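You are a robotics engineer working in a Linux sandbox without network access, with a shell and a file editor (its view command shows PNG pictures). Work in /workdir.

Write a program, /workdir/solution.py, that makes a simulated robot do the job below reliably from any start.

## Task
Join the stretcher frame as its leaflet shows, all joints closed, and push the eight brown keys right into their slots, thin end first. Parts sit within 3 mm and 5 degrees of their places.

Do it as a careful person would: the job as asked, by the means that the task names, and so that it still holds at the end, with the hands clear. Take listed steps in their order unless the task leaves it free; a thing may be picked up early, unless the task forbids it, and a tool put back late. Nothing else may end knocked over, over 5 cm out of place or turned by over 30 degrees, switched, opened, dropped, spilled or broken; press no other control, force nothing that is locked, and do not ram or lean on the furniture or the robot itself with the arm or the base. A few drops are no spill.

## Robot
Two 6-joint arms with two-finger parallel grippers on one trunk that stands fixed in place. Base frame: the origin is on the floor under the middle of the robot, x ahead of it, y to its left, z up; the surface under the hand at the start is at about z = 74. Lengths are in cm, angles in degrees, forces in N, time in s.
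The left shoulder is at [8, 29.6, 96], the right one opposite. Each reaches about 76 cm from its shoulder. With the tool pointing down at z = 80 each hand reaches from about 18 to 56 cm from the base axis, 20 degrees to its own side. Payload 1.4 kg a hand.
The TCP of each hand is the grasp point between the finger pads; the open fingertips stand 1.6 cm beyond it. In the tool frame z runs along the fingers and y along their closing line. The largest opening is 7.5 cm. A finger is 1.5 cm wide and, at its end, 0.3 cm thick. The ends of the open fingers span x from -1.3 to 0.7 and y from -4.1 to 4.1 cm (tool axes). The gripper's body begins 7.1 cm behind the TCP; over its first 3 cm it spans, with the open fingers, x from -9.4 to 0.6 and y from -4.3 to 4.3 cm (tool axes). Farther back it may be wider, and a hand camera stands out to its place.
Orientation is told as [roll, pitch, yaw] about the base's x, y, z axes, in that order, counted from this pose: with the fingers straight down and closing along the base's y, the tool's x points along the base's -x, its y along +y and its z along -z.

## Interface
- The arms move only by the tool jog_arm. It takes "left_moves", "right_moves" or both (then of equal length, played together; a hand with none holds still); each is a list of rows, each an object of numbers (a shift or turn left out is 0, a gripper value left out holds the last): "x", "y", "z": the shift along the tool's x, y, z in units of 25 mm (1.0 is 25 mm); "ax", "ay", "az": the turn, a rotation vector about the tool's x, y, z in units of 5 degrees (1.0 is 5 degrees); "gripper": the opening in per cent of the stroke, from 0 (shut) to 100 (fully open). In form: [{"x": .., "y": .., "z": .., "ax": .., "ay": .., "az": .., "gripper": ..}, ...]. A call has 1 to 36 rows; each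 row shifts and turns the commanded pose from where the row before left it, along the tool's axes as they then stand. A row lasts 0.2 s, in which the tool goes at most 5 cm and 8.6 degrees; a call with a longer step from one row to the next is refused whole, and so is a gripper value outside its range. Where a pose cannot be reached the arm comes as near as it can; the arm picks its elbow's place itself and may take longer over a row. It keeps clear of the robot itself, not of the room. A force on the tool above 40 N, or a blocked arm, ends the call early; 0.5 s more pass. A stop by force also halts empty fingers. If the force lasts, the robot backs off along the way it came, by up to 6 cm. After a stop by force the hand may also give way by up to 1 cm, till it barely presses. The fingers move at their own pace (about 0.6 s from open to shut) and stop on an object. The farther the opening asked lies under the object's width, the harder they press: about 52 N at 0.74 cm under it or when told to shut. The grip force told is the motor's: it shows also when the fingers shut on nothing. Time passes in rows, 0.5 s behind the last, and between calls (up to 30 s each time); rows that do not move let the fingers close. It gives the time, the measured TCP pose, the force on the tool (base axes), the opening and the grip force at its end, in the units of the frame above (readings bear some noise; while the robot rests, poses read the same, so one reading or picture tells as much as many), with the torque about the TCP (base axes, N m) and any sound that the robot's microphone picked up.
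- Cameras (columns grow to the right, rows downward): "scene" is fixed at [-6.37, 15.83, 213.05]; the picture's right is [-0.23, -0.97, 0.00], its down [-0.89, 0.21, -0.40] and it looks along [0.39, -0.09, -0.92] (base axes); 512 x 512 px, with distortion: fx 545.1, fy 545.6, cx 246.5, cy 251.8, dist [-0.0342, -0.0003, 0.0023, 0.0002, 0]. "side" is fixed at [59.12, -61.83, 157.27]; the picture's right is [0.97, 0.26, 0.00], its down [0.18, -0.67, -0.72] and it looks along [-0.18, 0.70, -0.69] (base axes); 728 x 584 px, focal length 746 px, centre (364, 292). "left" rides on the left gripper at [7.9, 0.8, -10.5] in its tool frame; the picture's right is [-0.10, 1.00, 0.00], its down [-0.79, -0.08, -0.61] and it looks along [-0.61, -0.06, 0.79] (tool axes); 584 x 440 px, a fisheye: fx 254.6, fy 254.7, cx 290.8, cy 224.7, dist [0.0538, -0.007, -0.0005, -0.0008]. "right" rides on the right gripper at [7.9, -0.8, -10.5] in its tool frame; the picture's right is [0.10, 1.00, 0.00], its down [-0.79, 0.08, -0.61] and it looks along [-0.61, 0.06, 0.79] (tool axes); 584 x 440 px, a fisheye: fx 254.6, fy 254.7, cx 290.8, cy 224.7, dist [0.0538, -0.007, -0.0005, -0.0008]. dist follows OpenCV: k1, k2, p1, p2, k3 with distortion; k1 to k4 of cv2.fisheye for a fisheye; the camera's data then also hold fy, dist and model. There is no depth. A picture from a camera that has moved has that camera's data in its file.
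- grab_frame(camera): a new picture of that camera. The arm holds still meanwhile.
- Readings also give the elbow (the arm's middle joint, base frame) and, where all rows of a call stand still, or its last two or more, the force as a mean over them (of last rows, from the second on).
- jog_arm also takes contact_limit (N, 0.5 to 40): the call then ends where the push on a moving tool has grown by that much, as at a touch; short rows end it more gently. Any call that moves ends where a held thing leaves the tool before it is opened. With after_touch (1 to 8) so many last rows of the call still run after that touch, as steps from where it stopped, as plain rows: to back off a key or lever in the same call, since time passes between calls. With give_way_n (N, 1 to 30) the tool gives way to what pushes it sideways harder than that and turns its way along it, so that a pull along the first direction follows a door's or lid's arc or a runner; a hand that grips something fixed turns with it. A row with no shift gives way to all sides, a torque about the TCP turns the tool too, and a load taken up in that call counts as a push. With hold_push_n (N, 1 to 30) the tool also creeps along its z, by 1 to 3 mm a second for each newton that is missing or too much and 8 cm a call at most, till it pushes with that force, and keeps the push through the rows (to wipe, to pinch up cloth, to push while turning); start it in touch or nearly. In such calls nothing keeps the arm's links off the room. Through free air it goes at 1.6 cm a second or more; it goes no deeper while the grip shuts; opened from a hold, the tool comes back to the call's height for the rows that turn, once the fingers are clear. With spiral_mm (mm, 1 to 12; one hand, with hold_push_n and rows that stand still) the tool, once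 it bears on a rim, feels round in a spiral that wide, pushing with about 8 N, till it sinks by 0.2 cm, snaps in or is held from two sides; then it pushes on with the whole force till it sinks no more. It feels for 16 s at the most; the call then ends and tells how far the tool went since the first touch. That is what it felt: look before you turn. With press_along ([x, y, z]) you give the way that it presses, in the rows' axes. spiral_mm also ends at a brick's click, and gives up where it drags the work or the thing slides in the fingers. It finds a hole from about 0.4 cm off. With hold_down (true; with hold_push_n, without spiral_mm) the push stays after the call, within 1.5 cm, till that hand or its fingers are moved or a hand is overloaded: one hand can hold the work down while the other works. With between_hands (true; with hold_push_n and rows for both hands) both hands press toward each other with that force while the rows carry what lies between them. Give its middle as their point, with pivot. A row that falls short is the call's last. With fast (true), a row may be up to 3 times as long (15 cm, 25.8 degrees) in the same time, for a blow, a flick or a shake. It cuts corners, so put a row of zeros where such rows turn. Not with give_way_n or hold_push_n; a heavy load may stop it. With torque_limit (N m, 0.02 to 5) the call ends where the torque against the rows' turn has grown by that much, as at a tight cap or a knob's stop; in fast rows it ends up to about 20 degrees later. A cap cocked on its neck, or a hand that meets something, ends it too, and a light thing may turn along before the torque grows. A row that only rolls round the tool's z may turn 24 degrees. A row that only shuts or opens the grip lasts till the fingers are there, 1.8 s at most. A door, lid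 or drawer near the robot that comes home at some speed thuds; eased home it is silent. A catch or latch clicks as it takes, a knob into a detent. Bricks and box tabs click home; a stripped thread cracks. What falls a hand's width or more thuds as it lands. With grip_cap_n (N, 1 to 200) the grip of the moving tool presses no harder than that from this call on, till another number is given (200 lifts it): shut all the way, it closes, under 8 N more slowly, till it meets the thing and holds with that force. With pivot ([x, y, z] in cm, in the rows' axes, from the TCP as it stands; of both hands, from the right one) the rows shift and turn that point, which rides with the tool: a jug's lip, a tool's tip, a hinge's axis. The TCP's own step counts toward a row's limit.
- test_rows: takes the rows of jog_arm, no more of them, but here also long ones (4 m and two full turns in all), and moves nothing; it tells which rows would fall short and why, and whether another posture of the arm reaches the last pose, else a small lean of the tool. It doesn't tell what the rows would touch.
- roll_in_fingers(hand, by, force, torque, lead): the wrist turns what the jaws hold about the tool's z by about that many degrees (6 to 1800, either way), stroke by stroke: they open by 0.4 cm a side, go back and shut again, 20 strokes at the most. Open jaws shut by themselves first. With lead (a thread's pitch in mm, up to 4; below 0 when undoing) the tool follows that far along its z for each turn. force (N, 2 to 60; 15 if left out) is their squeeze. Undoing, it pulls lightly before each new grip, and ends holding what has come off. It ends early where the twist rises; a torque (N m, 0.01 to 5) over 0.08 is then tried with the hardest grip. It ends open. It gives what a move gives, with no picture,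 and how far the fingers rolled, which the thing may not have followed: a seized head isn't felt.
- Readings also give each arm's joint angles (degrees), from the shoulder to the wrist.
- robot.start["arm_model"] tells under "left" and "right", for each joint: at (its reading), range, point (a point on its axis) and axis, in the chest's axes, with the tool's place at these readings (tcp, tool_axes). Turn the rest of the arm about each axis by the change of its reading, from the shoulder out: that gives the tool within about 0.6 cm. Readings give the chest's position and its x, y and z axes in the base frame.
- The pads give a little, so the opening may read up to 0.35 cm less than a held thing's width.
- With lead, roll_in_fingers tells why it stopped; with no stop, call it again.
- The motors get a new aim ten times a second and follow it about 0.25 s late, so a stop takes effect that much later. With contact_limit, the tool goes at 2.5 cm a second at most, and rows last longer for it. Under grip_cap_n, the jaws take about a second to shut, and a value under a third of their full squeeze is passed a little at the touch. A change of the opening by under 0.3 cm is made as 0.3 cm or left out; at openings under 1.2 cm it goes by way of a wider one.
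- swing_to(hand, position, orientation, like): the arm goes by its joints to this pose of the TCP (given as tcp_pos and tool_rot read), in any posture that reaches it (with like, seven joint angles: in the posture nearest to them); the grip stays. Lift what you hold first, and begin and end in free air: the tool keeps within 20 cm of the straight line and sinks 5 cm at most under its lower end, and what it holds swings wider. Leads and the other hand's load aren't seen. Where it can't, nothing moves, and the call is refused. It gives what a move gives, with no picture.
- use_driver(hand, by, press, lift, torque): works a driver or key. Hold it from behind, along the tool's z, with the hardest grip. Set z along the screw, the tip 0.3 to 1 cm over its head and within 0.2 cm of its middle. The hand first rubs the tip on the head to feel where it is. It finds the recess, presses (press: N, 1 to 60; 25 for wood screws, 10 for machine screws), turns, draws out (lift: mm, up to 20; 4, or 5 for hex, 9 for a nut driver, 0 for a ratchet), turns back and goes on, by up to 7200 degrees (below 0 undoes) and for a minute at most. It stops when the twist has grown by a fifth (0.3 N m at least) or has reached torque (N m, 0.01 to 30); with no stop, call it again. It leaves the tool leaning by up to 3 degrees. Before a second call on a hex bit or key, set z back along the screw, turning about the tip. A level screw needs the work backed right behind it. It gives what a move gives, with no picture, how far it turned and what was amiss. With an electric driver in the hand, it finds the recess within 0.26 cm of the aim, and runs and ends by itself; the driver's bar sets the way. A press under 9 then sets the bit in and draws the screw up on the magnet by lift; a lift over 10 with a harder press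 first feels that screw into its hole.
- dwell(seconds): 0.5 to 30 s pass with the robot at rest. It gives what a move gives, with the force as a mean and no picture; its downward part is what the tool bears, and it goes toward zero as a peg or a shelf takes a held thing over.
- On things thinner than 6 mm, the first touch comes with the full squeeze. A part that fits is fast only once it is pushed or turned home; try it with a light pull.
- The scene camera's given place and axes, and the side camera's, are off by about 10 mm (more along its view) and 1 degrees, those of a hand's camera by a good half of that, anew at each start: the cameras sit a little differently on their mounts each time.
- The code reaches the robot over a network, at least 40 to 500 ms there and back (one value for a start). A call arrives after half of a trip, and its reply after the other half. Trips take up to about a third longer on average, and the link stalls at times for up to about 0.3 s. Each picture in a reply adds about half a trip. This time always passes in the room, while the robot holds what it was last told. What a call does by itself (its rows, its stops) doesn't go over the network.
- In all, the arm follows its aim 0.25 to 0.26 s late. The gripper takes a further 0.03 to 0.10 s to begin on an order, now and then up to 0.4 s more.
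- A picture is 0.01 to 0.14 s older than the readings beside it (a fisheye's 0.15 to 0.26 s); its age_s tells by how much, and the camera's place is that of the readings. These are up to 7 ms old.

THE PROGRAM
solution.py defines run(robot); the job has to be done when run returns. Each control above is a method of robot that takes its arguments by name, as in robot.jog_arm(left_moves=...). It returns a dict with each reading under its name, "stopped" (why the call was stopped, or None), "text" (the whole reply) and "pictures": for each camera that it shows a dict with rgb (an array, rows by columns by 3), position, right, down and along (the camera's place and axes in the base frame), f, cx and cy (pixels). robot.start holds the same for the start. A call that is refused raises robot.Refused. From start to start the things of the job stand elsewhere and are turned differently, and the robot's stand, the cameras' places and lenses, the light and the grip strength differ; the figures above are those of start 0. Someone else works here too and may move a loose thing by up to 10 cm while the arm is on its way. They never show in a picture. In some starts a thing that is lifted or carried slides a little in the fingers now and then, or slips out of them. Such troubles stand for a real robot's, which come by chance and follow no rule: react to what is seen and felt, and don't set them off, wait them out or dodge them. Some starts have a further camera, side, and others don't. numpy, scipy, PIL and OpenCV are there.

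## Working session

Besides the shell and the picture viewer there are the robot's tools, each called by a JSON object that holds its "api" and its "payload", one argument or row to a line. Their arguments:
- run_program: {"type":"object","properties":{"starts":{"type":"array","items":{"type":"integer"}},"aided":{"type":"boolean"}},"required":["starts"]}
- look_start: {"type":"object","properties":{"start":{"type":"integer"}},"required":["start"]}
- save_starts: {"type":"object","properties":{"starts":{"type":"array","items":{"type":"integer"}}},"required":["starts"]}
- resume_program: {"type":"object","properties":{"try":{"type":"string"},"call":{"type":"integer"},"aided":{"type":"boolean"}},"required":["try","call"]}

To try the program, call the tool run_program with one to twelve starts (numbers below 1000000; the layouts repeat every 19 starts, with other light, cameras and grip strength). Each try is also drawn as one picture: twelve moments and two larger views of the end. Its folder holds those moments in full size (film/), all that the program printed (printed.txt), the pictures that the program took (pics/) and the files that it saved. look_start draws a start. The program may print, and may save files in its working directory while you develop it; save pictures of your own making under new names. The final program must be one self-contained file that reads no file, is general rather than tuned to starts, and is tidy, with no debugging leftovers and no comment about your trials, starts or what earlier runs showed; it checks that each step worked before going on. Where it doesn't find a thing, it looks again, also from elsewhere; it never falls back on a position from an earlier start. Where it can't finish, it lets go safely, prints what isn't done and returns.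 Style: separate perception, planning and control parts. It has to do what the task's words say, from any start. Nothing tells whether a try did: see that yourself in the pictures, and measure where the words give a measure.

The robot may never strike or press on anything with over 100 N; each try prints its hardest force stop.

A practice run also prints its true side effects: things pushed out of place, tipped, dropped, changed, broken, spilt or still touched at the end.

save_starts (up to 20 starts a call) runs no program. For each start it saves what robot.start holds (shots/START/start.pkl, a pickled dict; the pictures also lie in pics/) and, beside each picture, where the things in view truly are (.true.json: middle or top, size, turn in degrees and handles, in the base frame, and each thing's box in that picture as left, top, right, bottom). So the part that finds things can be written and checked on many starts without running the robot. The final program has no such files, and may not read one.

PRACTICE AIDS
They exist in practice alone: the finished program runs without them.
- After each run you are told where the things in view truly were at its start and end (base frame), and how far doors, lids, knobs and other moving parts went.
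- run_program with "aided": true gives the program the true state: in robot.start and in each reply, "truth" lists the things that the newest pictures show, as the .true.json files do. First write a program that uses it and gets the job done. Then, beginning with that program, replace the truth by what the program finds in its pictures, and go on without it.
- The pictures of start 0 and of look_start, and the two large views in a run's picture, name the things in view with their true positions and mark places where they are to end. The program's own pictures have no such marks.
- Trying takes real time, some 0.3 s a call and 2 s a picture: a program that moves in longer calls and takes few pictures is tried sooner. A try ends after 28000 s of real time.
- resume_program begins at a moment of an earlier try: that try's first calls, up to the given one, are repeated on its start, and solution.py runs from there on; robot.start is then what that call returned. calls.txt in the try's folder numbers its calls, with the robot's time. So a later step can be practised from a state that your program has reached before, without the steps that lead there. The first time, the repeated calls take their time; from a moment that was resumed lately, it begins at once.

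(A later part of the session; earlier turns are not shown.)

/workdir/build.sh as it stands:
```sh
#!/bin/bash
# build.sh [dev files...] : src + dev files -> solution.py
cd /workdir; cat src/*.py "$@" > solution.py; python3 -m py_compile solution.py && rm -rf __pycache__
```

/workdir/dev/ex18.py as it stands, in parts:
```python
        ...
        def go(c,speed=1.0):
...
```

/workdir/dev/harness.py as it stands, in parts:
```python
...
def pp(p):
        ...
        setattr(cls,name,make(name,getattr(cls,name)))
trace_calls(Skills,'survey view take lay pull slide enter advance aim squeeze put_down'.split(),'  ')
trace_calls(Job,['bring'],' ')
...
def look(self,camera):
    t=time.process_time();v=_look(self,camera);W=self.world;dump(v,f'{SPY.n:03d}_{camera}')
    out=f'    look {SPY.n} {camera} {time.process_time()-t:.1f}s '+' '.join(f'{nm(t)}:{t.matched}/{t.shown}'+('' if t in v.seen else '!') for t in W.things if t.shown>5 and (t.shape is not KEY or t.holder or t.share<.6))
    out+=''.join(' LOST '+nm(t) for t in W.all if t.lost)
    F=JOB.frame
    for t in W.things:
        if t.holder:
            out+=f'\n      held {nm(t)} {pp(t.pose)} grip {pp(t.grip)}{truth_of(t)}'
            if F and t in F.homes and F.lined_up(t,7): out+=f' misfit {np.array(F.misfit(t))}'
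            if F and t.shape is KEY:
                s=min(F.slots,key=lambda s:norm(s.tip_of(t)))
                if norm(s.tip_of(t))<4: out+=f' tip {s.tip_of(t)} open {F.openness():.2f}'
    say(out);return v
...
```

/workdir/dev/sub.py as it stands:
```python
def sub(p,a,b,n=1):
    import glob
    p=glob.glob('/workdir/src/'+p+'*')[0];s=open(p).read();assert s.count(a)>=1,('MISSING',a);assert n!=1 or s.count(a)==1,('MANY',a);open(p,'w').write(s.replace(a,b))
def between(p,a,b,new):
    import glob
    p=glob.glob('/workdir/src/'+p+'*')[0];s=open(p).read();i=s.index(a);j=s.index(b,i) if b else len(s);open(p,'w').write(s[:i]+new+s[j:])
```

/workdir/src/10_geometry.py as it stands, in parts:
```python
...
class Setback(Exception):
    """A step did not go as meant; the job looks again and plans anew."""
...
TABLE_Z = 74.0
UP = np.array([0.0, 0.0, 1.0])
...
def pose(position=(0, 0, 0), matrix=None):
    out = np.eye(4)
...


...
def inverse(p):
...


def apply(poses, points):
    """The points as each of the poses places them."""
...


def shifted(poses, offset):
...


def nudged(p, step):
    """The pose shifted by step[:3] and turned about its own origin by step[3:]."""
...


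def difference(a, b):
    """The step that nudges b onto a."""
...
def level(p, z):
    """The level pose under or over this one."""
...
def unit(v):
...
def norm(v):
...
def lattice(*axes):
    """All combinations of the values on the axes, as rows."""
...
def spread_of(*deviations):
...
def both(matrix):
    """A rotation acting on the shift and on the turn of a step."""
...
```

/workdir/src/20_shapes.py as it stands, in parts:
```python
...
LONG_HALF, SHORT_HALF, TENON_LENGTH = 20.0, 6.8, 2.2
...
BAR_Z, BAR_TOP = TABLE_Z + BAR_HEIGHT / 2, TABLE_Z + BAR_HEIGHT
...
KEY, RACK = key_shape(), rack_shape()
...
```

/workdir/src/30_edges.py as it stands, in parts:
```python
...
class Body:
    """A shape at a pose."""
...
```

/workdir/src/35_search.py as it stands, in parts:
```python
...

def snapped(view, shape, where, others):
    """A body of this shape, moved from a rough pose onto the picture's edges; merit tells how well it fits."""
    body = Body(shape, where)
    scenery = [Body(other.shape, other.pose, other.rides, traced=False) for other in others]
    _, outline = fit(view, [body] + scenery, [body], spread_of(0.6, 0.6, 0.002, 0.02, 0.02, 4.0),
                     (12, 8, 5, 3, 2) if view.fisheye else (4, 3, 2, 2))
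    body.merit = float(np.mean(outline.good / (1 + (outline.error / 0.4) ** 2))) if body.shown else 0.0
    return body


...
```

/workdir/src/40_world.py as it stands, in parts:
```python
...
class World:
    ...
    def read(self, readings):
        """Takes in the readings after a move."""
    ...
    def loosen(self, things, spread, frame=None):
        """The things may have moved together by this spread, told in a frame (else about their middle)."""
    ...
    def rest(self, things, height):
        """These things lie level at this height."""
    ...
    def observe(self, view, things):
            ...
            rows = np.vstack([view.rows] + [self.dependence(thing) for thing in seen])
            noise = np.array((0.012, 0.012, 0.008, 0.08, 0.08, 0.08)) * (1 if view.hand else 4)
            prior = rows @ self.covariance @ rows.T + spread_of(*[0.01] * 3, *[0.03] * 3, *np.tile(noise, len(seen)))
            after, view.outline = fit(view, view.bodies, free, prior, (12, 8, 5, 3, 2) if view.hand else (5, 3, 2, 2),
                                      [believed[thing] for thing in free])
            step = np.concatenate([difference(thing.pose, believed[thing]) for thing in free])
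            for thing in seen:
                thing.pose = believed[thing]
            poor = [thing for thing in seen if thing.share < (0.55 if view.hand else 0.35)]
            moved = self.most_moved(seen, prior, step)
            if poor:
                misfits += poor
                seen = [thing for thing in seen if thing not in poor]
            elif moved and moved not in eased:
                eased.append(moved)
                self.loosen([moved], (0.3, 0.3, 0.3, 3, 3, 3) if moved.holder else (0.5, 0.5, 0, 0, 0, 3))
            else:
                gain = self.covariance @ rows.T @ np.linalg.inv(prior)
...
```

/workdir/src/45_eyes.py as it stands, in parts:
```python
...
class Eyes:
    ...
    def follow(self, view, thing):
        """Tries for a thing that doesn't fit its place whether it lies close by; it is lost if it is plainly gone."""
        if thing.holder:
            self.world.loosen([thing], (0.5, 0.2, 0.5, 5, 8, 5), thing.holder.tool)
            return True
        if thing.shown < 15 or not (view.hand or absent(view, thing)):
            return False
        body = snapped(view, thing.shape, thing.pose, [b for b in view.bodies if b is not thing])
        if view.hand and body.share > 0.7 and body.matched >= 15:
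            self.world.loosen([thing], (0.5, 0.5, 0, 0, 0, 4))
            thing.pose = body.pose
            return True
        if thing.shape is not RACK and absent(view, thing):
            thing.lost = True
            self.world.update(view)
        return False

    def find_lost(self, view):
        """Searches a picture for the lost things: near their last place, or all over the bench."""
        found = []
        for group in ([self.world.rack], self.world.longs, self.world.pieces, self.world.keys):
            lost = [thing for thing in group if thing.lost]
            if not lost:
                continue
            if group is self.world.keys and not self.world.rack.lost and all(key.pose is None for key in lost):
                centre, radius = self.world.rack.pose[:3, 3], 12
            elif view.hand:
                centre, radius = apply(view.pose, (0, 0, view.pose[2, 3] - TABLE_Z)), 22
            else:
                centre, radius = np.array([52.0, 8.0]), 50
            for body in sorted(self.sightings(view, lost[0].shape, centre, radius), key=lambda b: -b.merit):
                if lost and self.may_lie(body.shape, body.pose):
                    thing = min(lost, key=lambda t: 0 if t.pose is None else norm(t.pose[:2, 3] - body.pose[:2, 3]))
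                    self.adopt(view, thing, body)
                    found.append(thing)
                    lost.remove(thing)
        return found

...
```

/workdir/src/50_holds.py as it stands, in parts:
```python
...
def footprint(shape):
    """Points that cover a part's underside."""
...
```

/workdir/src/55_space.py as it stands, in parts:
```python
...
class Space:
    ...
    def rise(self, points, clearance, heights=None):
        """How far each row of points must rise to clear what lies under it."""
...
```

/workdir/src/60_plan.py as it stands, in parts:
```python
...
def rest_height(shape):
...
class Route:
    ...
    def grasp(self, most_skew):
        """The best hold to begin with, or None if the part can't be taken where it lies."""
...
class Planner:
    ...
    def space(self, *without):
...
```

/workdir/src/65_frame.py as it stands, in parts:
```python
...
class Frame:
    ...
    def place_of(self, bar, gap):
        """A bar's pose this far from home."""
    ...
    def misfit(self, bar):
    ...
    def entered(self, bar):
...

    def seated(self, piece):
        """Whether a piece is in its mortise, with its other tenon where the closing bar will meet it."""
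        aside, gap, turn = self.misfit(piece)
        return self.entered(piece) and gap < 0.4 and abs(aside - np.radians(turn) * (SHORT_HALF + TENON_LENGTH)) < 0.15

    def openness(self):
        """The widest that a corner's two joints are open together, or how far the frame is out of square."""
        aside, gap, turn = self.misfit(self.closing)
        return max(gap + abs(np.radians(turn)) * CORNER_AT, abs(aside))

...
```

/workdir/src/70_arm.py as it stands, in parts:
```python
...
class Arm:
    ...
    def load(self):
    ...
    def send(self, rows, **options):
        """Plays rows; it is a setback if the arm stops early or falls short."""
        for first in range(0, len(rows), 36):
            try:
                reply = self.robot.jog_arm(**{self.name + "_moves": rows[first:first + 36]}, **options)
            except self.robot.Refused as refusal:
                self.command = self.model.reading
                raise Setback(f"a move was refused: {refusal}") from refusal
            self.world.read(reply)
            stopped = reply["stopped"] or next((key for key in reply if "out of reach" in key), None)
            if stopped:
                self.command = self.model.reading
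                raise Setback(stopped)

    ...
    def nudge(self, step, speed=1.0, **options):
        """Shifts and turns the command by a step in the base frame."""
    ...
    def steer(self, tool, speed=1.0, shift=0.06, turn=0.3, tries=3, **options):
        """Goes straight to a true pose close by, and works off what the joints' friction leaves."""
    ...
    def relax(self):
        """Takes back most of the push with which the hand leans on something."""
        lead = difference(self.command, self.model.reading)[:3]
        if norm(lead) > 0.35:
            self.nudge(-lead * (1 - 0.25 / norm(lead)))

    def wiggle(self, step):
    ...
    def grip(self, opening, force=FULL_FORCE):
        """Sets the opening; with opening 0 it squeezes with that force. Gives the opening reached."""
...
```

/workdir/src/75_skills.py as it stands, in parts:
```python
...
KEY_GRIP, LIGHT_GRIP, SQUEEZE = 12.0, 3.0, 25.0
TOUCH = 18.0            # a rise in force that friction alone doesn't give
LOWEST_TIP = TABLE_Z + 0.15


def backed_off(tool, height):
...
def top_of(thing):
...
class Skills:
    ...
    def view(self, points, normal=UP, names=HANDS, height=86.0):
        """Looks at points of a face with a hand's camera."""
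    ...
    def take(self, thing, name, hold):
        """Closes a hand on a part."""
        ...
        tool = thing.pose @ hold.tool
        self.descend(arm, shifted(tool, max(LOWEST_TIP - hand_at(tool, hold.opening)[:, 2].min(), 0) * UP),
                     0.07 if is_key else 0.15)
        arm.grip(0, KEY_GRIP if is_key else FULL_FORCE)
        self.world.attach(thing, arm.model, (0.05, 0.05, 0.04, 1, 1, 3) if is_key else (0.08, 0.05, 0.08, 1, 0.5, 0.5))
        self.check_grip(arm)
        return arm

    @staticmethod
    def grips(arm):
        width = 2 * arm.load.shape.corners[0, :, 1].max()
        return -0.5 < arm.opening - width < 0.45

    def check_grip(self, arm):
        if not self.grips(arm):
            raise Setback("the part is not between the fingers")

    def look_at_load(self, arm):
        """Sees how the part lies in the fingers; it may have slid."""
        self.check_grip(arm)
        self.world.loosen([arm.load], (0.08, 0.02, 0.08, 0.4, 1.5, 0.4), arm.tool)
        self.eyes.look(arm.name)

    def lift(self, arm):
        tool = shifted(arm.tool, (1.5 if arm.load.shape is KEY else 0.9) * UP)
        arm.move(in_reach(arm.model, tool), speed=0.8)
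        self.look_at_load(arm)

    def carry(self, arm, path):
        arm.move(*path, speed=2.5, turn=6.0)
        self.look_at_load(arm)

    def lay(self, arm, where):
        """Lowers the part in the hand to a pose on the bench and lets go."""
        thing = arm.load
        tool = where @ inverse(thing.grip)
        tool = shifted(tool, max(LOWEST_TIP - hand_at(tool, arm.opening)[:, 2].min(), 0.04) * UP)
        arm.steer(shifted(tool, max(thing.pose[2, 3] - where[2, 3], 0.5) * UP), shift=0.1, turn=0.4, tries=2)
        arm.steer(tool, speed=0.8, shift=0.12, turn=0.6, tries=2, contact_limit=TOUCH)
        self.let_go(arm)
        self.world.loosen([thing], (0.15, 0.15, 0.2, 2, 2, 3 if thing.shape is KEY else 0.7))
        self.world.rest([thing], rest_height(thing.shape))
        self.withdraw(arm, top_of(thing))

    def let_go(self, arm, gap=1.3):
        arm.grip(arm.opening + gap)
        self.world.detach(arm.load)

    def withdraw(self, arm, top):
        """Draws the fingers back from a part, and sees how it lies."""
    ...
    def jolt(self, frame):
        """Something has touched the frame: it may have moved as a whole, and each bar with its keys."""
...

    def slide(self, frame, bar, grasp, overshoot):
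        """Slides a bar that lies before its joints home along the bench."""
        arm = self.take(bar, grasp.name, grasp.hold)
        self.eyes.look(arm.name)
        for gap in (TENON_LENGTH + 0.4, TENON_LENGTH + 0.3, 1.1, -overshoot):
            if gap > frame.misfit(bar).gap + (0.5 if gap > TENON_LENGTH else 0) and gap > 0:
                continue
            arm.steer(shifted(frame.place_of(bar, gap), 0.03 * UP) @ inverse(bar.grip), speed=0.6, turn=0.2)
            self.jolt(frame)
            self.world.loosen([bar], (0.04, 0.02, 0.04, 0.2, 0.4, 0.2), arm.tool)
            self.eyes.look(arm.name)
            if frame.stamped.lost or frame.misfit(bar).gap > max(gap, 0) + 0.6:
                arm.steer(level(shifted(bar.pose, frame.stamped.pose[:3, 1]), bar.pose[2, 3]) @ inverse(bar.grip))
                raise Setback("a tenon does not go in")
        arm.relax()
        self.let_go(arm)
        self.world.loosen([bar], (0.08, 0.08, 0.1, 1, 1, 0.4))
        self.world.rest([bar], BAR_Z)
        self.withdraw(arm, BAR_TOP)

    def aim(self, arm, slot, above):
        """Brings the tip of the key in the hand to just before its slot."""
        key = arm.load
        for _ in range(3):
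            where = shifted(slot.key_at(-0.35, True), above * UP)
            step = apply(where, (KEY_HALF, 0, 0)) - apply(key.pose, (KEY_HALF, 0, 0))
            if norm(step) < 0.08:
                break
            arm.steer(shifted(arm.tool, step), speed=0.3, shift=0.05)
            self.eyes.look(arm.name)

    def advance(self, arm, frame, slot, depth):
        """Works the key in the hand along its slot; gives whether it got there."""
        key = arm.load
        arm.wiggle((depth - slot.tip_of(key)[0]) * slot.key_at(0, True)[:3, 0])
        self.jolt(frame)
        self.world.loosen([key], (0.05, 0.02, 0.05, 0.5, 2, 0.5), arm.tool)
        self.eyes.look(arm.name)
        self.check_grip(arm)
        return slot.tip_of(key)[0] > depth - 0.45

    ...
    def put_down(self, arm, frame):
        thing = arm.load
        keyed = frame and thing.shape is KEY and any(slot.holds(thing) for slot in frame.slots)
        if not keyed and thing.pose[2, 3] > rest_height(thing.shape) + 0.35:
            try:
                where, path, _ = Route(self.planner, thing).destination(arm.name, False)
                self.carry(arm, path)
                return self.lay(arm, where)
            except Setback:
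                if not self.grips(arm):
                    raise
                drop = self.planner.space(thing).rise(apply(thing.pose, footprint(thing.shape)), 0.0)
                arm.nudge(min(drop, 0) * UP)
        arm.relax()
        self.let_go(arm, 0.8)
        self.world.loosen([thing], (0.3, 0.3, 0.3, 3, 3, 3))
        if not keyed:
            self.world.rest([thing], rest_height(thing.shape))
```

```bash
cd /workdir && cat src/55_space.py src/60_plan.py
```

```text
# ======================================================================================
# Planning: room for the hand, and paths through it
# ======================================================================================

LEAST_MARGIN = 2.0      # to the joints' limits, in a plan
BLOCKED = 8.0           # the cost of moving a part out of the way first
LOW_LIFT = 1.3          # how high a part is carried over the bare bench
NEAREST_X = 18.0        # how near to the robot's stand a carried part may come


def hand_outline():
    """Points on the shut hand, and the side to which each one goes as the fingers open."""
    rows = []
    depths, *columns = np.array(FINGER_SECTIONS).T
    for z, side in itertools.product((1.6, 0.9, 0.1, -1.1, -2.5, -3.8, -5.2), (1, -1)):
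        x0, x1, inner, outer = (np.interp(z, depths, column) for column in columns)
        rows += [(x, side * outer, z, side) for x in np.linspace(x0, x1, int((x1 - x0) / 1.3) + 2)]
    body = lattice((-9.8, -6.2, -2.6, 1), (-4.7, -1.6, 1.6, 4.7), [-6.8], [0])
    wrist = lattice((-11, -4.5, 2), (-6, 0, 6), (-13, -21), [0])
    camera = lattice((6, 10.5), (-3, 0, 3), (-8.3, -14), [0])
    rows = np.vstack([rows, body, wrist, camera])
    return rows[:, :3], rows[:, 3:] * (0, 0.5, 0)


HAND_POINTS, HAND_SPREAD = hand_outline()


def hand_at(tools, openings):
    """Points on the hand at each pose."""
    local = HAND_POINTS + np.asarray(openings)[..., None, None] * HAND_SPREAD
    return local @ np.swapaxes(tools[..., :3, :3], -1, -2) + tools[..., None, :3, 3]


def in_reach(hand, tools):
    """The poses, drawn toward the arm's base as far as its elbow and wrist need."""
    inward = unit((hand.kinematics.base - tools[..., :3, 3]) * (1, 1, 0))
    for _ in range(20):
        joints = hand.joints_for(tools)
        tools = shifted(tools, 0.4 * inward * ((joints[..., 2:3] < 39) | (joints[..., 3:4] > hand.kinematics.range[3, 1] - 2)))
    return tools


class Space:
    """Height maps of what is in the way: hard for what stays, soft for what may be there, loose for the parts."""

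    def __init__(self, terrain, loose=(), fixed=()):
        self.bench, self.things = terrain.bench, list(loose)
        self.soft = cv2.dilate(terrain.top, disc(2))
        self.hard = np.minimum(self.soft, SURE_HEIGHT)
        self.loose = np.full_like(self.hard, TABLE_Z)
        self.labels = np.zeros(self.hard.shape, np.int32)
        for thing in fixed:
            self.draw(self.hard, thing, 0)
        for index, thing in enumerate(loose):
            self.draw(self.loose, thing, 1 << index)

    def draw(self, heights, thing, label):
        margin = 0 if thing.shape is RACK else 0.25
        for block in apply(thing.pose, thing.shape.corners[thing.shape.material != HOLE]):
            hull = cv2.convexHull(np.stack(cells_of(block)[::-1], 1))
            mask = cv2.fillConvexPoly(np.zeros(heights.shape, np.uint8), hull, 1)
            mask = cv2.polylines(mask, [hull], True, 1, 2 if margin else 1) > 0
            heights[mask] = np.maximum(heights[mask], block[:, 2].max() + margin)
            self.labels[mask] |= label

    def rate(self, hand, tools, openings, least=LEAST_MARGIN):
        """The cost of having the tool at each pose, and the loose things that it would touch, as bits."""
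        margins = np.minimum(hand.margins(tools), hand.margins(shifted(tools, 3 * UP)) + 1)
        cost, touched = np.full(margins.shape, np.inf), np.zeros(margins.shape, np.int32)
        ok = margins >= least
        points = hand_at(tools[ok], np.broadcast_to(openings, margins.shape)[ok])
        cells, z = cells_of(points), points[..., 2]
        touched[ok] = np.bitwise_or.reduce(np.where(z < self.loose[cells], self.labels[cells], 0), -1)
        doubtful = (z < self.soft[cells]).mean(-1)
        cost[ok] = np.where((z < self.hard[cells]).any(-1), np.inf,
                            2 * (doubtful > 0) + 20 * doubtful + (np.maximum(10 - margins[ok], 0) / 6) ** 2)
        return cost + BLOCKED * (touched != 0), touched

    def rate_holds(self, hand, poses, holds):
        """Like rate, for each of the holds on a part at each of the poses."""
        cost, touched = self.rate(hand, poses[..., None, :, :] @ holds.tools, holds.openings)
        return cost + holds.costs, touched

    def free_holds(self, hand, poses, holds):
        """The cost of the holds that touch nothing at these poses."""
        cost, touched = self.rate_holds(hand, poses, holds)
        return np.where(touched, np.inf, cost)

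    def named(self, bits):
        return [thing for index, thing in enumerate(self.things) if bits >> index & 1]

    def room(self):
        """The distance from each cell to the nearest thing."""
        free = np.maximum(self.hard, self.loose) <= TABLE_Z
        return cv2.distanceTransform(free.astype(np.uint8), cv2.DIST_L2, 5) * CELL

    def rise(self, points, clearance, heights=None):
        """How far each row of points must rise to clear what lies under it."""
        cells = cells_of(points)
        under = np.maximum(self.hard, self.loose)[cells] if heights is None else heights[cells]
        return (under + clearance - points[..., 2]).max(-1)

    def travel(self, hand, target, opening):
        """Poses for the empty hand on its way to the target, by its joints and over everything."""
        start, end = hand.joints, hand.kinematics.solve(hand.reading_for(target))
        count = int(max(np.abs(end - start).max() / 8, norm(target[:3, 3] - hand.tool[:3, 3]) / 3)) + 2
        tools = np.array([hand.tool_at(joints) for joints in np.linspace(start, end, count)])
        points = hand_at(tools, max(opening, hand.opening))
        way = np.r_[0, np.cumsum(np.linalg.norm(np.diff(tools[:, :3, 3], axis=0), axis=1))]
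        doubt = np.minimum(self.rise(points, 1.0, self.soft), np.minimum(way, way[-1] - way))
        lifts = maximum_filter1d(np.maximum(self.rise(points, 1.5), 0), 3)
        return list(in_reach(hand, shifted(tools, np.maximum(lifts, doubt)[:, None] * UP))) + [target]

    def carry(self, hand, thing, goal):
        """Poses for the hand that take the thing in it to right above a goal, or None if there is no way."""
        to_tool, start = inverse(thing.grip), thing.pose
        base = hand.kinematics.base
        first, last = hand.joints, hand.joints_for(goal @ to_tool)
        expected = (last - first)[[0, 5]] @ hand.kinematics.axes[[0, 5], 2]
        turn = expected + wrap(yaw_of(goal) - yaw_of(start) - expected)
        tilt = rot_vector(level(start, 0)[:3, :3].T @ start[:3, :3])
        ends = np.array([start[:2, 3], goal[:2, 3]])
        vias = [ends.mean(0)] + list(base[:2] + lattice((30, 36, 42), (-18, -12, -6, 0, 6)) * (1, np.sign(base[1])))
        options = []
        for via in vias:
            legs = np.linalg.norm(ends - via, axis=1)
            spin = abs(turn) / 6
            for share in (0, 1) if via is not vias[0] else (0,):
                marks = np.cumsum([0, legs[0] + spin * (1 - share) / 2, spin * share, legs[1] + spin * (1 - share) / 2])
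                marks += np.arange(4) * 1e-3
                steps = np.linspace(0, marks[-1], int(marks[-1] / 1.5) + 2)
                x, y = (np.interp(steps, marks, (a, b, b, c)) for a, b, c in zip(ends[0], via, ends[1]))
                yaw = yaw_of(start) + turn * np.interp(steps, marks, (0, (1 - share) / 2, (1 + share) / 2, 1))
                tilts = Rotation.from_rotvec(np.outer(1 - steps / marks[-1], tilt), degrees=True).as_matrix()
                poses = flat(x, y, TABLE_Z, yaw)
                poses[:, :3, :3] = poses[:, :3, :3] @ tilts
                load = apply(poses, footprint(thing.shape))
                lifts = np.maximum(self.rise(load, LOW_LIFT), self.rise(hand_at(poses @ to_tool, hand.opening), 0.9))
                lifts = maximum_filter1d(lifts, 5)
                lifts[0], lifts[-1] = (max(lift, p[2, 3] + 0.8 - TABLE_Z) for lift, p in zip(lifts[[0, -1]], (start, goal)))
                tools = shifted(poses, lifts[:, None] * UP) @ to_tool
                doubt = (self.rise(load + lifts[:, None, None] * UP, 0, self.soft) > 0).sum()
                smooth = np.abs(np.diff(hand.joints_for(tools), axis=0)).max() < 40
                if smooth and hand.margins(tools).min() >= -1 and load[..., 0].min() > NEAREST_X:
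                    options.append((marks[-1] + 2 * lifts.max() + 30 * doubt, list(tools)))
        return min(options, key=lambda option: option[0])[1] if options else None


# ======================================================================================
# Planning: where to build, how to get each part there, and where to look from
# ======================================================================================

REGRASP = 3.0       # the cost of laying a part down and taking it again

Grasp = namedtuple("Grasp", "name hold cost blockers")
Pull = namedtuple("Pull", "name hold length result cost blockers")


def rest_height(shape):
    return TABLE_Z + shape.corners[0, :, 2].max()


class Route:
    """The cheapest way to get a part to one of some goals, by way of free spots; without goals, to any free spot.

    A goal is a list of poses that the part passes in one hold; it is carried to the first of them.
    """

    def __init__(self, planner, thing, goals=(), clear=()):
        self.hands, self.thing, self.goals = planner.world.hands, thing, goals
        self.space = space = planner.space(thing)
        upright, self.holds = holds_for(thing.shape)
        self.spots, price = planner.spots(thing.shape, space, clear)
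        places = np.array([space.free_holds(hand, self.spots, upright) for hand in self.hands.values()])
        self.goal_space = planner.space(*planner.world.keys) if thing.shape is KEY else space
        final = np.full((len(HANDS), len(upright.costs)), np.inf)
        for goal in goals:
            final = np.minimum(final, [self.goal_space.free_holds(hand, np.array(goal), upright).max(0)
                                       for hand in self.hands.values()])
        self.to_go = price if not goals else np.full(len(price), np.inf)
        for _ in range(3):
            by_spot = (places + self.to_go[:, None]).min(1, initial=np.inf)
            if goals:
                onward = np.minimum(final, by_spot)
                self.to_go = (places + onward[:, None]).min((0, 2)) + REGRASP + price
        repeats = len(self.holds.costs) // len(upright.costs)
        may_finish = (self.holds.skews == 0) | (thing.shape is not KEY)
        self.onward = np.minimum(np.where(may_finish, np.tile(final, repeats), np.inf), np.tile(by_spot, repeats))
        self.to_go = self.to_go + 0.02 * np.linalg.norm(self.spots[:, :2, 3] - thing.pose[:2, 3], axis=1)

    def grasp(self, most_skew):
        """The best hold to begin with, or None if the part can't be taken where it lies."""
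        options = []
        for (name, hand), onward in zip(self.hands.items(), self.onward):
            cost, touched = self.space.rate_holds(hand, self.thing.pose, self.holds)
            cost = np.where(np.abs(self.holds.skews) > most_skew, np.inf, cost + onward)
            best = cost.argmin()
            options.append(Grasp(name, self.holds[best], cost[best], self.space.named(touched[best])))
        best = min(options, key=lambda option: option.cost)
        return best if np.isfinite(best.cost) else None

    def destination(self, name, may_finish):
        """With the part in hand: where to take it, the path, and whether that is a goal."""
        hand, to_tool = self.hands[name], inverse(self.thing.grip)
        options = []
        for goal in self.goals if may_finish else ():
            cost, touched = self.goal_space.rate(hand, np.array(goal) @ to_tool, hand.opening + 1.3, 0.0)
            options.append((np.inf if touched.any() else cost.max(), goal[0], True))
        cost, touched = self.space.rate(hand, shifted(self.spots @ to_tool, 0.4 * UP), hand.opening + 1.3, 1.0)
        cost = np.where(touched, np.inf, cost) + self.to_go
        options += [(cost[k], self.spots[k], False) for k in np.argsort(cost)[:12]]
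        for cost, where, is_goal in sorted(options, key=lambda option: option[0]):
            path = self.space.carry(hand, self.thing, where) if np.isfinite(cost) else None
            if path:
                return where, path, is_goal
        raise Setback("no way to carry the part on")


class Planner:
    """Chooses the frame's site, holds, pulls and viewpoints from what is believed."""

    def __init__(self, eyes):
        self.eyes, self.world = eyes, eyes.world
        self.site = None        # the stamped bar's pose in the finished frame
        self.wait = LEAST_WAIT  # how far from it the other long bar waits
        self.joined = []        # the parts that are in the frame, which stay
        self.viewed = []

    def space(self, *without):
        things = [thing for thing in self.world.things if thing not in without]
        fixed = [thing for thing in things if thing in self.joined or thing.shape is RACK]
        return Space(self.eyes.terrain, [thing for thing in things if thing not in fixed], fixed)

    def choose_site(self):
        """Finds the place on the bare bench at which the hands do all the joining and keying most easily."""
        space = Space(self.eyes.terrain, fixed=[self.world.rack])
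        sites = flat(*lattice(np.arange(42, 64, 0.75), np.arange(-34, 35, 2), [BAR_Z], 90 + np.arange(-12, 13, 4)).T)
        around = lattice(np.linspace(-22.5, 22.5, 31), np.linspace(-4, LEAST_WAIT + 1.5, 18), [0])
        cells = cells_of(apply(sites, around))
        sites = sites[(space.bench[cells] & (space.hard[cells] <= TABLE_Z)).all(1)]
        if not len(sites):
            raise Setback("no room on the bench for the frame")
        longs = [Body(LONG, home) for home in (pose(), CLOSING_HOME)]
        shorts = [Body(SHORT, home) for home in SHORT_HOMES]
        tasks = [(bar.pose, holds_for(bar.shape)[0]) for bar in longs + shorts]
        for slot in slots_of(longs, shorts):
            tasks += [(slot.key_at(KEY_ENTRY + 0.6), holds_for(KEY)[0]), (slot.key_at(KEY_HOME), squeezes_for(slot.corner))]
        cost = np.zeros(len(sites))
        for where, holds in tasks:
            each = [space.rate_holds(hand, sites @ where, holds)[0].min(1) for hand in self.world.hands.values()]
            cost += np.minimum(np.min(each, 0), 50)
        cost += 0.05 * np.abs(np.degrees(np.arctan2(sites[:, 1, 0], sites[:, 0, 0])) - 90)
        self.site, self.wait = sites[cost.argmin()], LEAST_WAIT
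        while self.wait < LEAST_WAIT + 2:
            cells = cells_of(apply(self.site @ flat(0, self.wait + 1.0, 0), footprint(LONG)))
            if not (space.bench[cells] & (space.hard[cells] <= TABLE_Z)).all():
                break
            self.wait += 0.25
        return cost.min()

    def lanes(self):
        """The strips in which the three short pieces are laid down and slid home."""
        return [Zone(self.site @ flat(at, FRAME_DEPTH / 2 + STAGING_GAP, 0, 90), np.array([9.3, 3.9]))
                for at in (CORNER_AT, 0, -CORNER_AT)]

    def waiting_place(self):
        return self.site @ flat(0, self.wait, 0, 180)

    def spots(self, shape, space, clear):
        """Free level poses for a part outside the zones to keep clear, and a price for each."""
        rows = lattice(CORNER_AT / 6 * np.arange(-22, 23), self.wait / 8 * np.arange(-4, 11),
                       [rest_height(shape) - BAR_Z], np.arange(0, 360, 30))
        spots = level(self.site, BAR_Z) @ flat(*rows.T)
        points = apply(spots, footprint(shape))
        cells = cells_of(points)
        room = space.room()[cells].min(1)
        wider = [Zone(zone.pose, zone.half + 0.25) for zone in clear]
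        free = space.bench[cells].all(1) & (room > (1.8 if shape is KEY else 0.2)) & ~within(points, wider)
        price = 0.4 * np.maximum(3 - room, 0)
        if shape is not KEY:
            later = self.lanes() + zones_at(LONG, self.site, 0.55) + zones_at(LONG, self.waiting_place(), 0.55)
            price += 2.0 * sum(within(points, [zone]) for zone in later)
        return spots[free], price[free]

    def lying_in(self, zones, *without):
        """The loose parts that reach into these zones."""
        return [thing for thing in self.space(*without).things if within(apply(thing.pose, footprint(thing.shape)), zones)]

    def hold_for(self, poses, holds, *without):
        """The best hold that serves at all of these poses of a part."""
        space, options = self.space(*without), []
        for name, hand in self.world.hands.items():
            cost, touched = space.rate_holds(hand, np.array(poses), holds)
            best = cost.max(0).argmin()
            bits = np.bitwise_or.reduce(touched[:, best])
            options.append(Grasp(name, holds[best], cost[:, best].max(), space.named(bits)))
        best = min(options, key=lambda option: option.cost)
        if not np.isfinite(best.cost):
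            raise Setback("no hand reaches the part")
        return best

    def pull_for(self, bar, most_skew):
        """The best way to draw a bar that lies too far off toward an arm."""
        space, hooks, holds = self.space(bar), hooks_for(bar.shape), holds_for(bar.shape)[1]
        allowed = np.abs(holds.skews) <= most_skew
        places, sides = np.round(hooks.tools[:, :3, :] @ (0.1, 0, 0.6, 1), 1)[:, 0], np.sign(hooks.skews)
        options = []
        for name, hand in self.world.hands.items():
            side = np.sign((bar.pose[:3, 3] - hand.kinematics.base) @ bar.pose[:3, 1])
            cost, touched = space.rate_holds(hand, bar.pose @ pose((0, 0.3 * side, 0)), hooks)
            for at, length in itertools.product(np.unique(places), (2.5, 4.5, 7.0)):
                best = np.where((places == at) & (sides == side), cost, np.inf).argmin()
                poses = [bar.pose @ drawn(bar.shape, at, -side * part) for part in np.linspace(0.5, length + 0.7, 5)]
                if not np.isfinite(cost[best]) or places[best] != at or abs(yaw_of(inverse(bar.pose) @ poses[-1])) > 30:
                    continue
                cells = cells_of(apply(np.array(poses), footprint(bar.shape)))
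                if not space.bench[cells].all() or (space.hard[cells] > TABLE_Z).any():
                    continue
                result = bar.pose @ drawn(bar.shape, at, -side * length)
                after = min(min(space.rate_holds(other, result, holds)[0][allowed].min(),
                                14 - 0.3 * min(other.margins(result @ holds.tools[allowed]).max(), 0))
                            for other in self.world.hands.values())
                bits = touched[best] | np.bitwise_or.reduce(space.labels[cells], None)
                options.append(Pull(name, hooks[best], length, result,
                                    cost[best] + after + BLOCKED * (bits != 0), space.named(bits)))
        if not options:
            raise Setback("a part lies out of reach")
        return min(options, key=lambda option: option.cost)

    def viewpoint(self, points, normal, names=HANDS, height=86.0):
        """The hand and pose from which to see these points of a face best, other than those used lately."""
        space, options = self.space(), []
        for name in names:
            hand = self.world.hands[name]
            tools = shifted(view_poses(), (*hand.kinematics.base[:2], height))
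            cameras = tools @ hand.mount
            rays = points - cameras[:, None, :3, 3]
            pixels = hand.lens.pixels(rays @ cameras[:, :3, :3])
            fingers = Body(gripper_shape(7.5, 0.6), inverse(hand.mount), rides=True)
            clear = cv2.erode((hand.lens.usable & ~silhouette(hand.lens, [fingers]).astype(bool)).astype(np.uint8), disc(12))
            facing = np.maximum(-unit(rays) @ normal, 0)
            worth = (sample(clear, pixels) * facing ** 1.5 * 25 / np.maximum(np.linalg.norm(rays, axis=-1), 20)).mean(1)
            cost = space.rate(hand, tools, 7.5, 6.0)[0] + 50 * (space.rise(hand_at(tools, 7.5), 2.5) > 0)
            for used in self.viewed[-5:]:
                cost += 8 * np.exp(-np.linalg.norm(cameras[:, :3, 3] - used, axis=1) / 6)
            score = worth - 0.03 * cost
            options.append((score.max(), name, tools[score.argmax()]))
        _, name, tool = max(options, key=lambda option: option[0])
        self.viewed.append((tool @ self.world.hands[name].mount)[:3, 3])
        return name, tool


def drawn(shape, at, length):
    """How a bar moves, in its own frame, when it is drawn sideways at this place: off its middle, it swings."""
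    if at == 0:
        return pose((0, length, 0))
    arm = np.sign(at) * np.hypot(at, 0.95 * shape.half[0])
    return flat(at - arm, 0, 0, np.degrees(length / arm)) @ pose((arm - at, 0, 0))


@functools.cache
def view_poses():
    """Poses to look from, about an arm's base and at height 0."""
    rows = lattice(np.arange(24, 65, 6), np.arange(-70, 71, 10), (-90, -45, 0, 45, 90), (0, 20, 40))
    return np.array([flat(0, 0, 0, swing) @ pose((radius, 0, 0), rot((0, -lean, 0)) @ rot((0, 0, yaw)) @ TOOL_DOWN)
                     for radius, swing, yaw, lean in rows])
```

```bash
cd /workdir && cat > /tmp/e1.py <<'EOF'
import sys;sys.path.insert(0,'dev')
from sub import *
sub('70','''            stopped = reply["stopped"] or next((key for key in reply if "out of reach" in key), None)
''','''            short = [key for key in reply if "out of reach" in key and any("az" in row for row in rows)]
            stopped = reply["stopped"] or next(iter(short), None)
''')
sub('70','''        if norm(lead) > 0.35:
            self.nudge(-lead * (1 - 0.25 / norm(lead)))
''','''        if norm(lead) > 0.25:
            self.nudge(-lead * (1 - 0.15 / norm(lead)))
''')
sub('35','''def snapped(view, shape, where, others):
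    """A body of this shape, moved from a rough pose onto the picture's edges; merit tells how well it fits."""
    body = Body(shape, where)
''','''def snapped(view, shape, where, others, spread=(0.6, 0.6, 0.002, 0.02, 0.02, 4.0)):
    """A body of this shape, moved from a rough pose onto the picture's edges; merit tells how well it fits."""
    body, axes = Body(shape, where), both(where[:3, :3])
''')
sub('35',"[body], spread_of(0.6, 0.6, 0.002, 0.02, 0.02, 4.0),","[body], axes @ spread_of(*spread) @ axes.T,")
sub('40','''            poor = [thing for thing in seen if thing.share < (0.55 if view.hand else 0.35)]
''','''            poor = [thing for thing in seen if thing.share < self.least_share(view, thing)]
''')
sub('40','''    @staticmethod
    def most_moved(''','''    @staticmethod
    def least_share(view, thing):
        """How much of a thing's outline must be found for the fit to count."""
        if not view.hand:
            return 0.35
        return 0.7 if thing.holder and thing.shape is not KEY else 0.55

    @staticmethod
    def most_moved(''')
sub('45','''            self.world.loosen([thing], (0.5, 0.2, 0.5, 5, 8, 5), thing.holder.tool)
            return True
''','''            return self.follow_load(view, thing)
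''')
sub('45','''    def find_lost(self, view):''','''    def follow_load(self, view, thing):
        """Finds a part that has slid or tipped in the fingers."""
        tool, others = thing.holder.tool, [body for body in view.bodies if body is not thing]
        tip = 15 if thing.shape is KEY else 5
        slips = lattice([0], [0], (0, 0.5) if thing.shape is KEY else (0, 0.7, 1.4, 2.1), [0], (0, tip, -tip), [0])
        body = max((snapped(view, thing.shape, tool @ nudged(pose(), slip) @ thing.grip, others,
                            (0.8, 0.1, 0.4, 1.0, tip / 2, 1.0)) for slip in slips), key=lambda b: b.merit)
        if body.share > 0.6:
            thing.grip = inverse(tool) @ body.pose
            self.world.carry()
        self.world.loosen([thing], (0.5, 0.1, 0.3, 2, 3, 2), tool)
        return True

    def find_lost(self, view):''')
between('65','    def seated(self, piece):','    def openness','''    def tenons(self, piece):
        """How far a piece's tenons lie aside of their mortises: at the stamped bar and at the closing bar."""
        aside, _, turn = self.misfit(piece)
        swing = np.radians(turn) * (SHORT_HALF + TENON_LENGTH)
        return aside + swing, aside - swing

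    def seated(self, piece):
        """Whether a piece is in its mortise, with its other tenon where the closing bar will meet it."""
        return self.entered(piece) and self.misfit(piece).gap < 0.25 and abs(self.tenons(piece)[1]) < 0.2

    def mouth(self, bar):
        """The pose from which a bar is slid in: just before the joints that it closes, and in line with them."""
        if bar is not self.closing:
            return self.place_of(bar, TENON_LENGTH + 0.35)
        far = [self.tenons(piece)[1] for piece in self.pieces]
        gap = TENON_LENGTH + 0.35 + max(self.misfit(piece).gap for piece in self.pieces)
        return shifted(self.place_of(bar, gap), (min(far) + max(far)) / 2 * self.stamped.pose[:3, 0])

    def off_line(self, bar):
        """How far a bar's side of the joints that it closes is off their line."""
        front = bar.pose[:3, 3] - (bar is not self.closing) * (SHORT_HALF + TENON_LENGTH) * self.way(bar.pose, bar)
        return (front - self.mouth(bar)[:3, 3]) @ self.stamped.pose[:3, 0]

''')
between('65','    def off_line(self, bar):','    def openness','''    def off_line(self, bar):
        """How far a bar's side of the joints that it closes is off their line."""
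        if bar is not self.closing:
            return self.tenons(bar)[0]
        return (bar.pose - self.mouth(bar))[:3, 3] @ self.stamped.pose[:3, 0]

''')
between('75','    def slide(self, frame, bar, grasp, overshoot):','    def aim(self','''    def slide(self, frame, bar, grasp, overshoot):
        """Slides a bar that lies before its joints home along the bench."""
        arm = self.take(bar, grasp.name, grasp.hold)
        self.eyes.look(arm.name)
        if frame.entered(bar):
            self.bear_down(arm, 0.0)
        for _ in range(4):
            if frame.entered(bar):
                break
            self.line_up(arm, frame)
            self.glide(arm, frame, TENON_LENGTH - 0.8)
        if not frame.entered(bar):
            raise Setback("a tenon does not go in")
        for gap in (0.5, -overshoot):
            self.glide(arm, frame, gap)
        if frame.misfit(bar).gap > 0.15:
            self.glide(arm, frame, -overshoot)
        arm.relax()
        self.let_go(arm)
        self.world.loosen([bar], (0.08, 0.08, 0.1, 1, 1, 0.4))
        self.world.rest([bar], BAR_Z)
        self.withdraw(arm, BAR_TOP)

    def line_up(self, arm, frame):
        """Sets the bar in the hand down right before its joints."""
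        bar, bias = arm.load, 0.0
        for _ in range(3):
            arm.relax()
            arm.grip(0)
            for _ in range(3):
                where = shifted(frame.mouth(bar), HOVER * UP - bias * frame.stamped.pose[:3, 0])
                arm.steer(where @ inverse(bar.grip), speed=0.6, turn=0.25)
                self.look_at_load(arm)
                if abs(frame.off_line(bar) + bias) < 0.08:
                    break
            aimed = frame.off_line(bar)
            self.bear_down(arm, bar.pose[2, 3] - BAR_Z)
            self.eyes.look(arm.name)
            if abs(frame.off_line(bar)) < 0.14:
                break
            bias = np.clip(frame.off_line(bar) - aimed, -0.2, 0.2)

    def bear_down(self, arm, height):
        """Presses the bar in the hand lightly on the bench; in a light grip it then lies flat whatever the wrist does."""
        arm.nudge(-(height + PRELOAD) * UP, 0.3)
        arm.grip(0, LIGHT_GRIP)
        self.settle(arm)

    def settle(self, arm):
        self.world.loosen([arm.load], (0.05, 0.02, 0.1, 0.5, 2, 0.2), arm.tool)
        self.world.rest([arm.load], BAR_Z)

    def glide(self, arm, frame, gap):
        """Moves the bar in the hand over the bench till it is this far from home, and sees where it has got to."""
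        bar, floor, way = arm.load, arm.tool[2, 3], -unit(frame.stamped.pose[:3, 1] * (1, 1, 0))
        guided = frame.entered(bar)
        for _ in range(7):
            step = difference(frame.place_of(bar, gap) @ inverse(level(bar.pose, BAR_Z)) @ arm.tool, arm.tool)
            ahead = step[:3] @ way
            if ahead < 0.06:
                break
            aside, risen = step[:3] - ahead * way, max(arm.tool[2, 3] - floor - 0.03, 0)
            arm.nudge(np.r_[min(ahead, 0.7) * way + 0.4 * guided * aside - risen * UP, 0, 0, 0.5 * guided * step[5]], 0.25)
            self.settle(arm)
        self.jolt(frame)
        self.eyes.look(arm.name)
        if frame.stamped.lost:
            raise Setback("the frame has moved")

''')
sub('75','''LOWEST_TIP = TABLE_Z + 0.15
''','''LOWEST_TIP = TABLE_Z + 0.15
HOVER, PRELOAD = 0.3, 0.25      # how high a bar is lined up, and how far under the bench it is then told to be
''')
sub('75','''        self.world.loosen([arm.load], (0.08, 0.02, 0.08, 0.4, 1.5, 0.4), arm.tool)
        self.eyes.look(arm.name)
''','''        self.world.loosen([arm.load], (0.08, 0.02, 0.08, 0.4, 1.5, 0.4), arm.tool)
        if arm.load not in self.eyes.look(arm.name).seen and arm.load.shape is not KEY:
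            self.set_down(arm, rest_height(arm.load.shape) - apply(arm.load.pose, (0, 0, 0))[2])
            raise Setback("the part has slid in the fingers")
''')
between('75','    def look_at_load(self, arm):','    def lift(','''    def look_at_load(self, arm):
        """Sees how the part lies in the fingers; it may have slid."""
        self.check_grip(arm)
        thing = arm.load
        self.world.loosen([thing], (0.08, 0.02, 0.08, 0.4, 1.5, 0.4), arm.tool)
        if thing not in self.eyes.look(arm.name).seen and thing.shape is not KEY:
            self.set_down(arm, shifted(arm.tool, self.drop_of(thing) * UP), 0.8)
            raise Setback("the part has slid in the fingers")

    def drop_of(self, thing):
        """How far a part in the hand must rise to rest on what is under it."""
        return min(self.planner.space(thing).rise(apply(thing.pose, footprint(thing.shape)), 0.0), 0.0)

''')
between('75','''        arm.steer(tool, speed=0.8, shift=0.12, turn=0.6, tries=2, contact_limit=TOUCH)''','    def let_go(','''        self.set_down(arm, tool, 0.15)

    def set_down(self, arm, tool, doubt):
        """Lowers the hand to a pose, or till the part in it stands, and lets go."""
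        thing = arm.load
        try:
            arm.steer(tool, speed=0.8, shift=0.12, turn=0.6, tries=2, contact_limit=TOUCH)
        except Setback:
            doubt = 0.8
        self.let_go(arm)
        self.world.loosen([thing], doubt * np.array([1, 1, 1.5, 13, 13, 20 if thing.shape is KEY else 5]))
        self.world.rest([thing], rest_height(thing.shape))
        self.withdraw(arm, top_of(thing))

''')
sub('75','''                drop = self.planner.space(thing).rise(apply(thing.pose, footprint(thing.shape)), 0.0)
                arm.nudge(min(drop, 0) * UP)
''','''                return self.set_down(arm, shifted(arm.tool, self.drop_of(thing) * UP), 0.3)
''')
sub('75','''                if not self.grips(arm):
                    raise
''','''                if not arm.load or not self.grips(arm):
                    raise
''')
s=open('dev/harness.py').read()
s=s.replace("'survey view take lay pull slide enter advance aim squeeze put_down'","'survey view take lay pull slide line_up glide enter advance aim squeeze put_down'").replace("misfit {np.array(F.misfit(t))}'","misfit {np.array(F.misfit(t))} off {F.off_line(t):.2f} S {pp(F.stamped.pose)}'")
open('dev/harness.py','w').write(s)
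EOF
python3 /tmp/e1.py && sed -n '/def lay/,/def let_go/p' src/75_skills.py && ls runs/022_start14/ck runs/022_start3/ck | head -50 | tr '\n' ' '; grep -n "^STEP\|^  slide" runs/022_start3/log.txt | head -30 | cut -c1-150
```

```text
    def lay(self, arm, where):
        """Lowers the part in the hand to a pose on the bench and lets go."""
        thing = arm.load
        tool = where @ inverse(thing.grip)
        tool = shifted(tool, max(LOWEST_TIP - hand_at(tool, arm.opening)[:, 2].min(), 0.04) * UP)
        arm.steer(shifted(tool, max(thing.pose[2, 3] - where[2, 3], 0.5) * UP), shift=0.1, turn=0.4, tries=2)
        self.set_down(arm, tool, 0.15)

    def set_down(self, arm, tool, doubt):
        """Lowers the hand to a pose, or till the part in it stands, and lets go."""
        thing = arm.load
        try:
            arm.steer(tool, speed=0.8, shift=0.12, turn=0.6, tries=2, contact_limit=TOUCH)
        except Setback:
            doubt = 0.8
        self.let_go(arm)
        self.world.loosen([thing], doubt * np.array([1, 1, 1.5, 13, 13, 20 if thing.shape is KEY else 5]))
        self.world.rest([thing], rest_height(thing.shape))
        self.withdraw(arm, top_of(thing))

    def let_go(self, arm, gap=1.3):
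runs/022_start14/ck: 0000.pkl 0003.pkl 0005.pkl 0007.pkl 0009.pkl 0012.pkl 0014.pkl 0016.pkl 0018.pkl 0020.pkl 0042.pkl 0044.pkl 0060.pkl 0079.pkl 0095.pkl 0111.pkl 0132.pkl 0159.pkl 0186.pkl 0213.pkl 0230.pkl 0250.pkl 0272.pkl 0301.pkl 0329.pkl 0356.pkl 0375.pkl 0395.pkl 0421.pkl 0447.pkl 0473.pkl 0498.pkl 0522.pkl 0537.pkl 0554.pkl 0569.pkl 0588.pkl 0615.pkl 0641.pkl  runs/022_start3/ck: 0000.pkl 0003.pkl 0005.pkl 0007.pkl 0009.pkl 0012.pkl 0014.pkl 0016.pkl 1:STEP 0 t=0.0 
6:STEP 3 t=6.0 S1(50.7,16.4,91)f0.0 L2(21.9,7.5,88)f0.0 s3(30.6,41.3,159)f0.0 b4(51.2,41.9,-2)f0.0 s5(35.5,15.3,173)f0.0
10:STEP 5 t=13.4 S1(51.8,16.0,92)f1.9 L2(23.0,7.0,-92)f1.2 s3(31.6,40.8,159)f0.0 b4(52.2,41.4,-2)f0.0 s5(36.5,14.9,174)f0.0
14:STEP 7 t=19.6 S1(51.9,16.0,92)f1.9 L2(23.0,6.9,-91)f1.2 s3(31.5,40.7,159)f0.0 b4(52.1,41.4,-2)f0.0 s5(36.5,14.8,174)f0.0
18:STEP 9 t=26.9 S1(51.8,15.9,92)f1.9 L2(23.0,6.8,-91)f1.2 s3(31.4,40.6,159)f0.0 b4(52.0,41.4,-2)f0.0 s5(36.5,14.8,-6)f0.1
23:STEP 12 t=37.5 S1(52.4,15.5,91)f2.9 L2(23.5,6.6,-92)f1.2 s3(32.2,40.2,159)f2.0 b4(52.8,40.8,-2)f0.0 s5(37.1,14.4,173)f0.1
27:STEP 14 t=42.6 S1(52.4,15.4,92)f2.8 L2(23.6,6.5,-92)f1.2 s3(32.2,40.1,159)f2.0 b4(52.8,40.8,-2)f0.0 s5(37.1,14.3,173)f0.1
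31:STEP 16 t=48.5 S1(52.4,15.4,92)f4.8 L2(23.5,6.5,-92)f1.2 s3(32.1,40.2,159)f2.0 b4(52.7,40.8,-2)f0.0 s5(37.0,14.4,-6)f1.9
35:STEP 18 t=54.6 S1(52.4,15.4,92)f4.8 L2(23.5,6.5,-92)f4.2 s3(32.1,40.1,159)f2.0 b4(52.7,40.8,-2)f0.0 s5(37.0,14.3,-6)f2.0
39:STEP 20 t=61.4 S1(52.4,15.3,92)f4.8 L2(23.5,6.4,-92)f4.2 s3(32.1,40.0,159)f2.0 b4(52.8,40.7,-2)f0.0 s5(37.1,14.3,-6)f2.0
61:STEP 36 t=91.0 S1(52.4,15.3,92)f7.8 L2(21.1,18.1,-90)f4.2 s3(32.1,40.1,159)f2.0 b4(52.7,40.7,-2)f0.0 s5(37.1,14.3,-6)f5.2
84:STEP 52 t=115.6 S1(52.4,15.3,92)f8.0 L2(21.1,18.1,-90)f4.2 s3(32.1,40.0,159)f2.4 b4(52.7,40.7,-2)f0.0 s5(37.8,48.6,0)f5.2
106:STEP 68 t=137.7 S1(43.5,18.0,90)f8.0 L2(21.1,18.1,-90)f8.0 s3(32.2,40.0,159)f2.4 b4(52.8,40.7,-2)f0.0 s5(37.9,48.6,-0)f5.2
128:STEP 84 t=160.7 s3[-0.13  2.73 -0.37] L2[-0.03  5.56 -0.13] keys 
129:  slide s3[32.37 36.35 75.70|0.0 0.0 179.6] left hold(at-0.1 flip1 p0 sk0) c0.0 0.05
158:STEP 105 t=182.1 s3[-0.3   3.37  2.24] L2[-0.83  6.24  1.81] keys 
159:  slide s3[33.05 36.59 75.70|0.0 -0.0 -179.8] left hold(at-0.1 flip1 p0 sk0) c0.0 0.05
189:STEP 127 t=204.4 s3[-0.6   3.19  1.2 ] keys 
190:  slide s3[34.39 36.58 75.70|0.0 -0.0 177.5] left hold(at-0.1 flip1 p0 sk0) c0.0 0.05
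223:STEP 152 t=229.5 s3[-0.41  3.24  1.81] keys 
224:  slide s3[35.60 37.06 75.70|0.0 -0.0 176.3] left hold(at-0.1 flip1 p0 sk0) c0.0 0.05
257:STEP 177 t=254.4 s3[-0.51  2.95  1.39] keys 
280:STEP 193 t=274.2 S1(46.0,18.0,83)f8.0 L2(21.1,18.1,-90)f7.1 s3(29.4,42.6,-180)f2.4 b4(52.8,40.6,-2)f0.0 s5(37.9,48.5,-0)f8.0
302:STEP 209 t=294.9 S1(43.6,17.9,90)f8.0 L2(21.1,18.1,-90)f8.0 s3(29.4,42.6,-180)f4.4 b4(52.8,40.6,-2)f0.0 s5(37.9,48.5,-0)f8.0
325:STEP 226 t=318.6 s3[-0.12  2.86  0.07] L2[ 0.18  5.6  -0.32] keys 
326:  slide s3[32.24 36.18 75.70|0.0 -0.0 -179.8] left hold(at-0.1 flip1 p0 sk0) c0.0 0.05
357:STEP 249 t=340.5 s3[-0.28  3.02  1.8 ] L2[-0.45  6.09  1.05] keys 
358:  slide s3[33.01 36.38 75.70|0.0 -0.0 -179.5] left hold(at-0.1 flip1 p0 sk0) c0.0 0.05
391:STEP 274 t=365.0 s3[-0.4   2.89  1.85] L2[-1.16  6.68  2.73] keys 
392:  slide s3[34.30 36.58 75.70|0.0 0.0 178.9] left hold(at-0.1 flip1 p0 sk0) c0.0 0.05
```

```bash
cd /workdir && echo "STOP_AT=330" > dev/opt.py && ./build.sh dev/harness.py dev/opt.py && python3 dev/fake.py 3 2>&1 | tail -3
```

```text
  File "solution", line 2096, in lift
  File "solution", line 2085, in look_at_load
AttributeError: 'NoneType' object has no attribute 'seen'
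```

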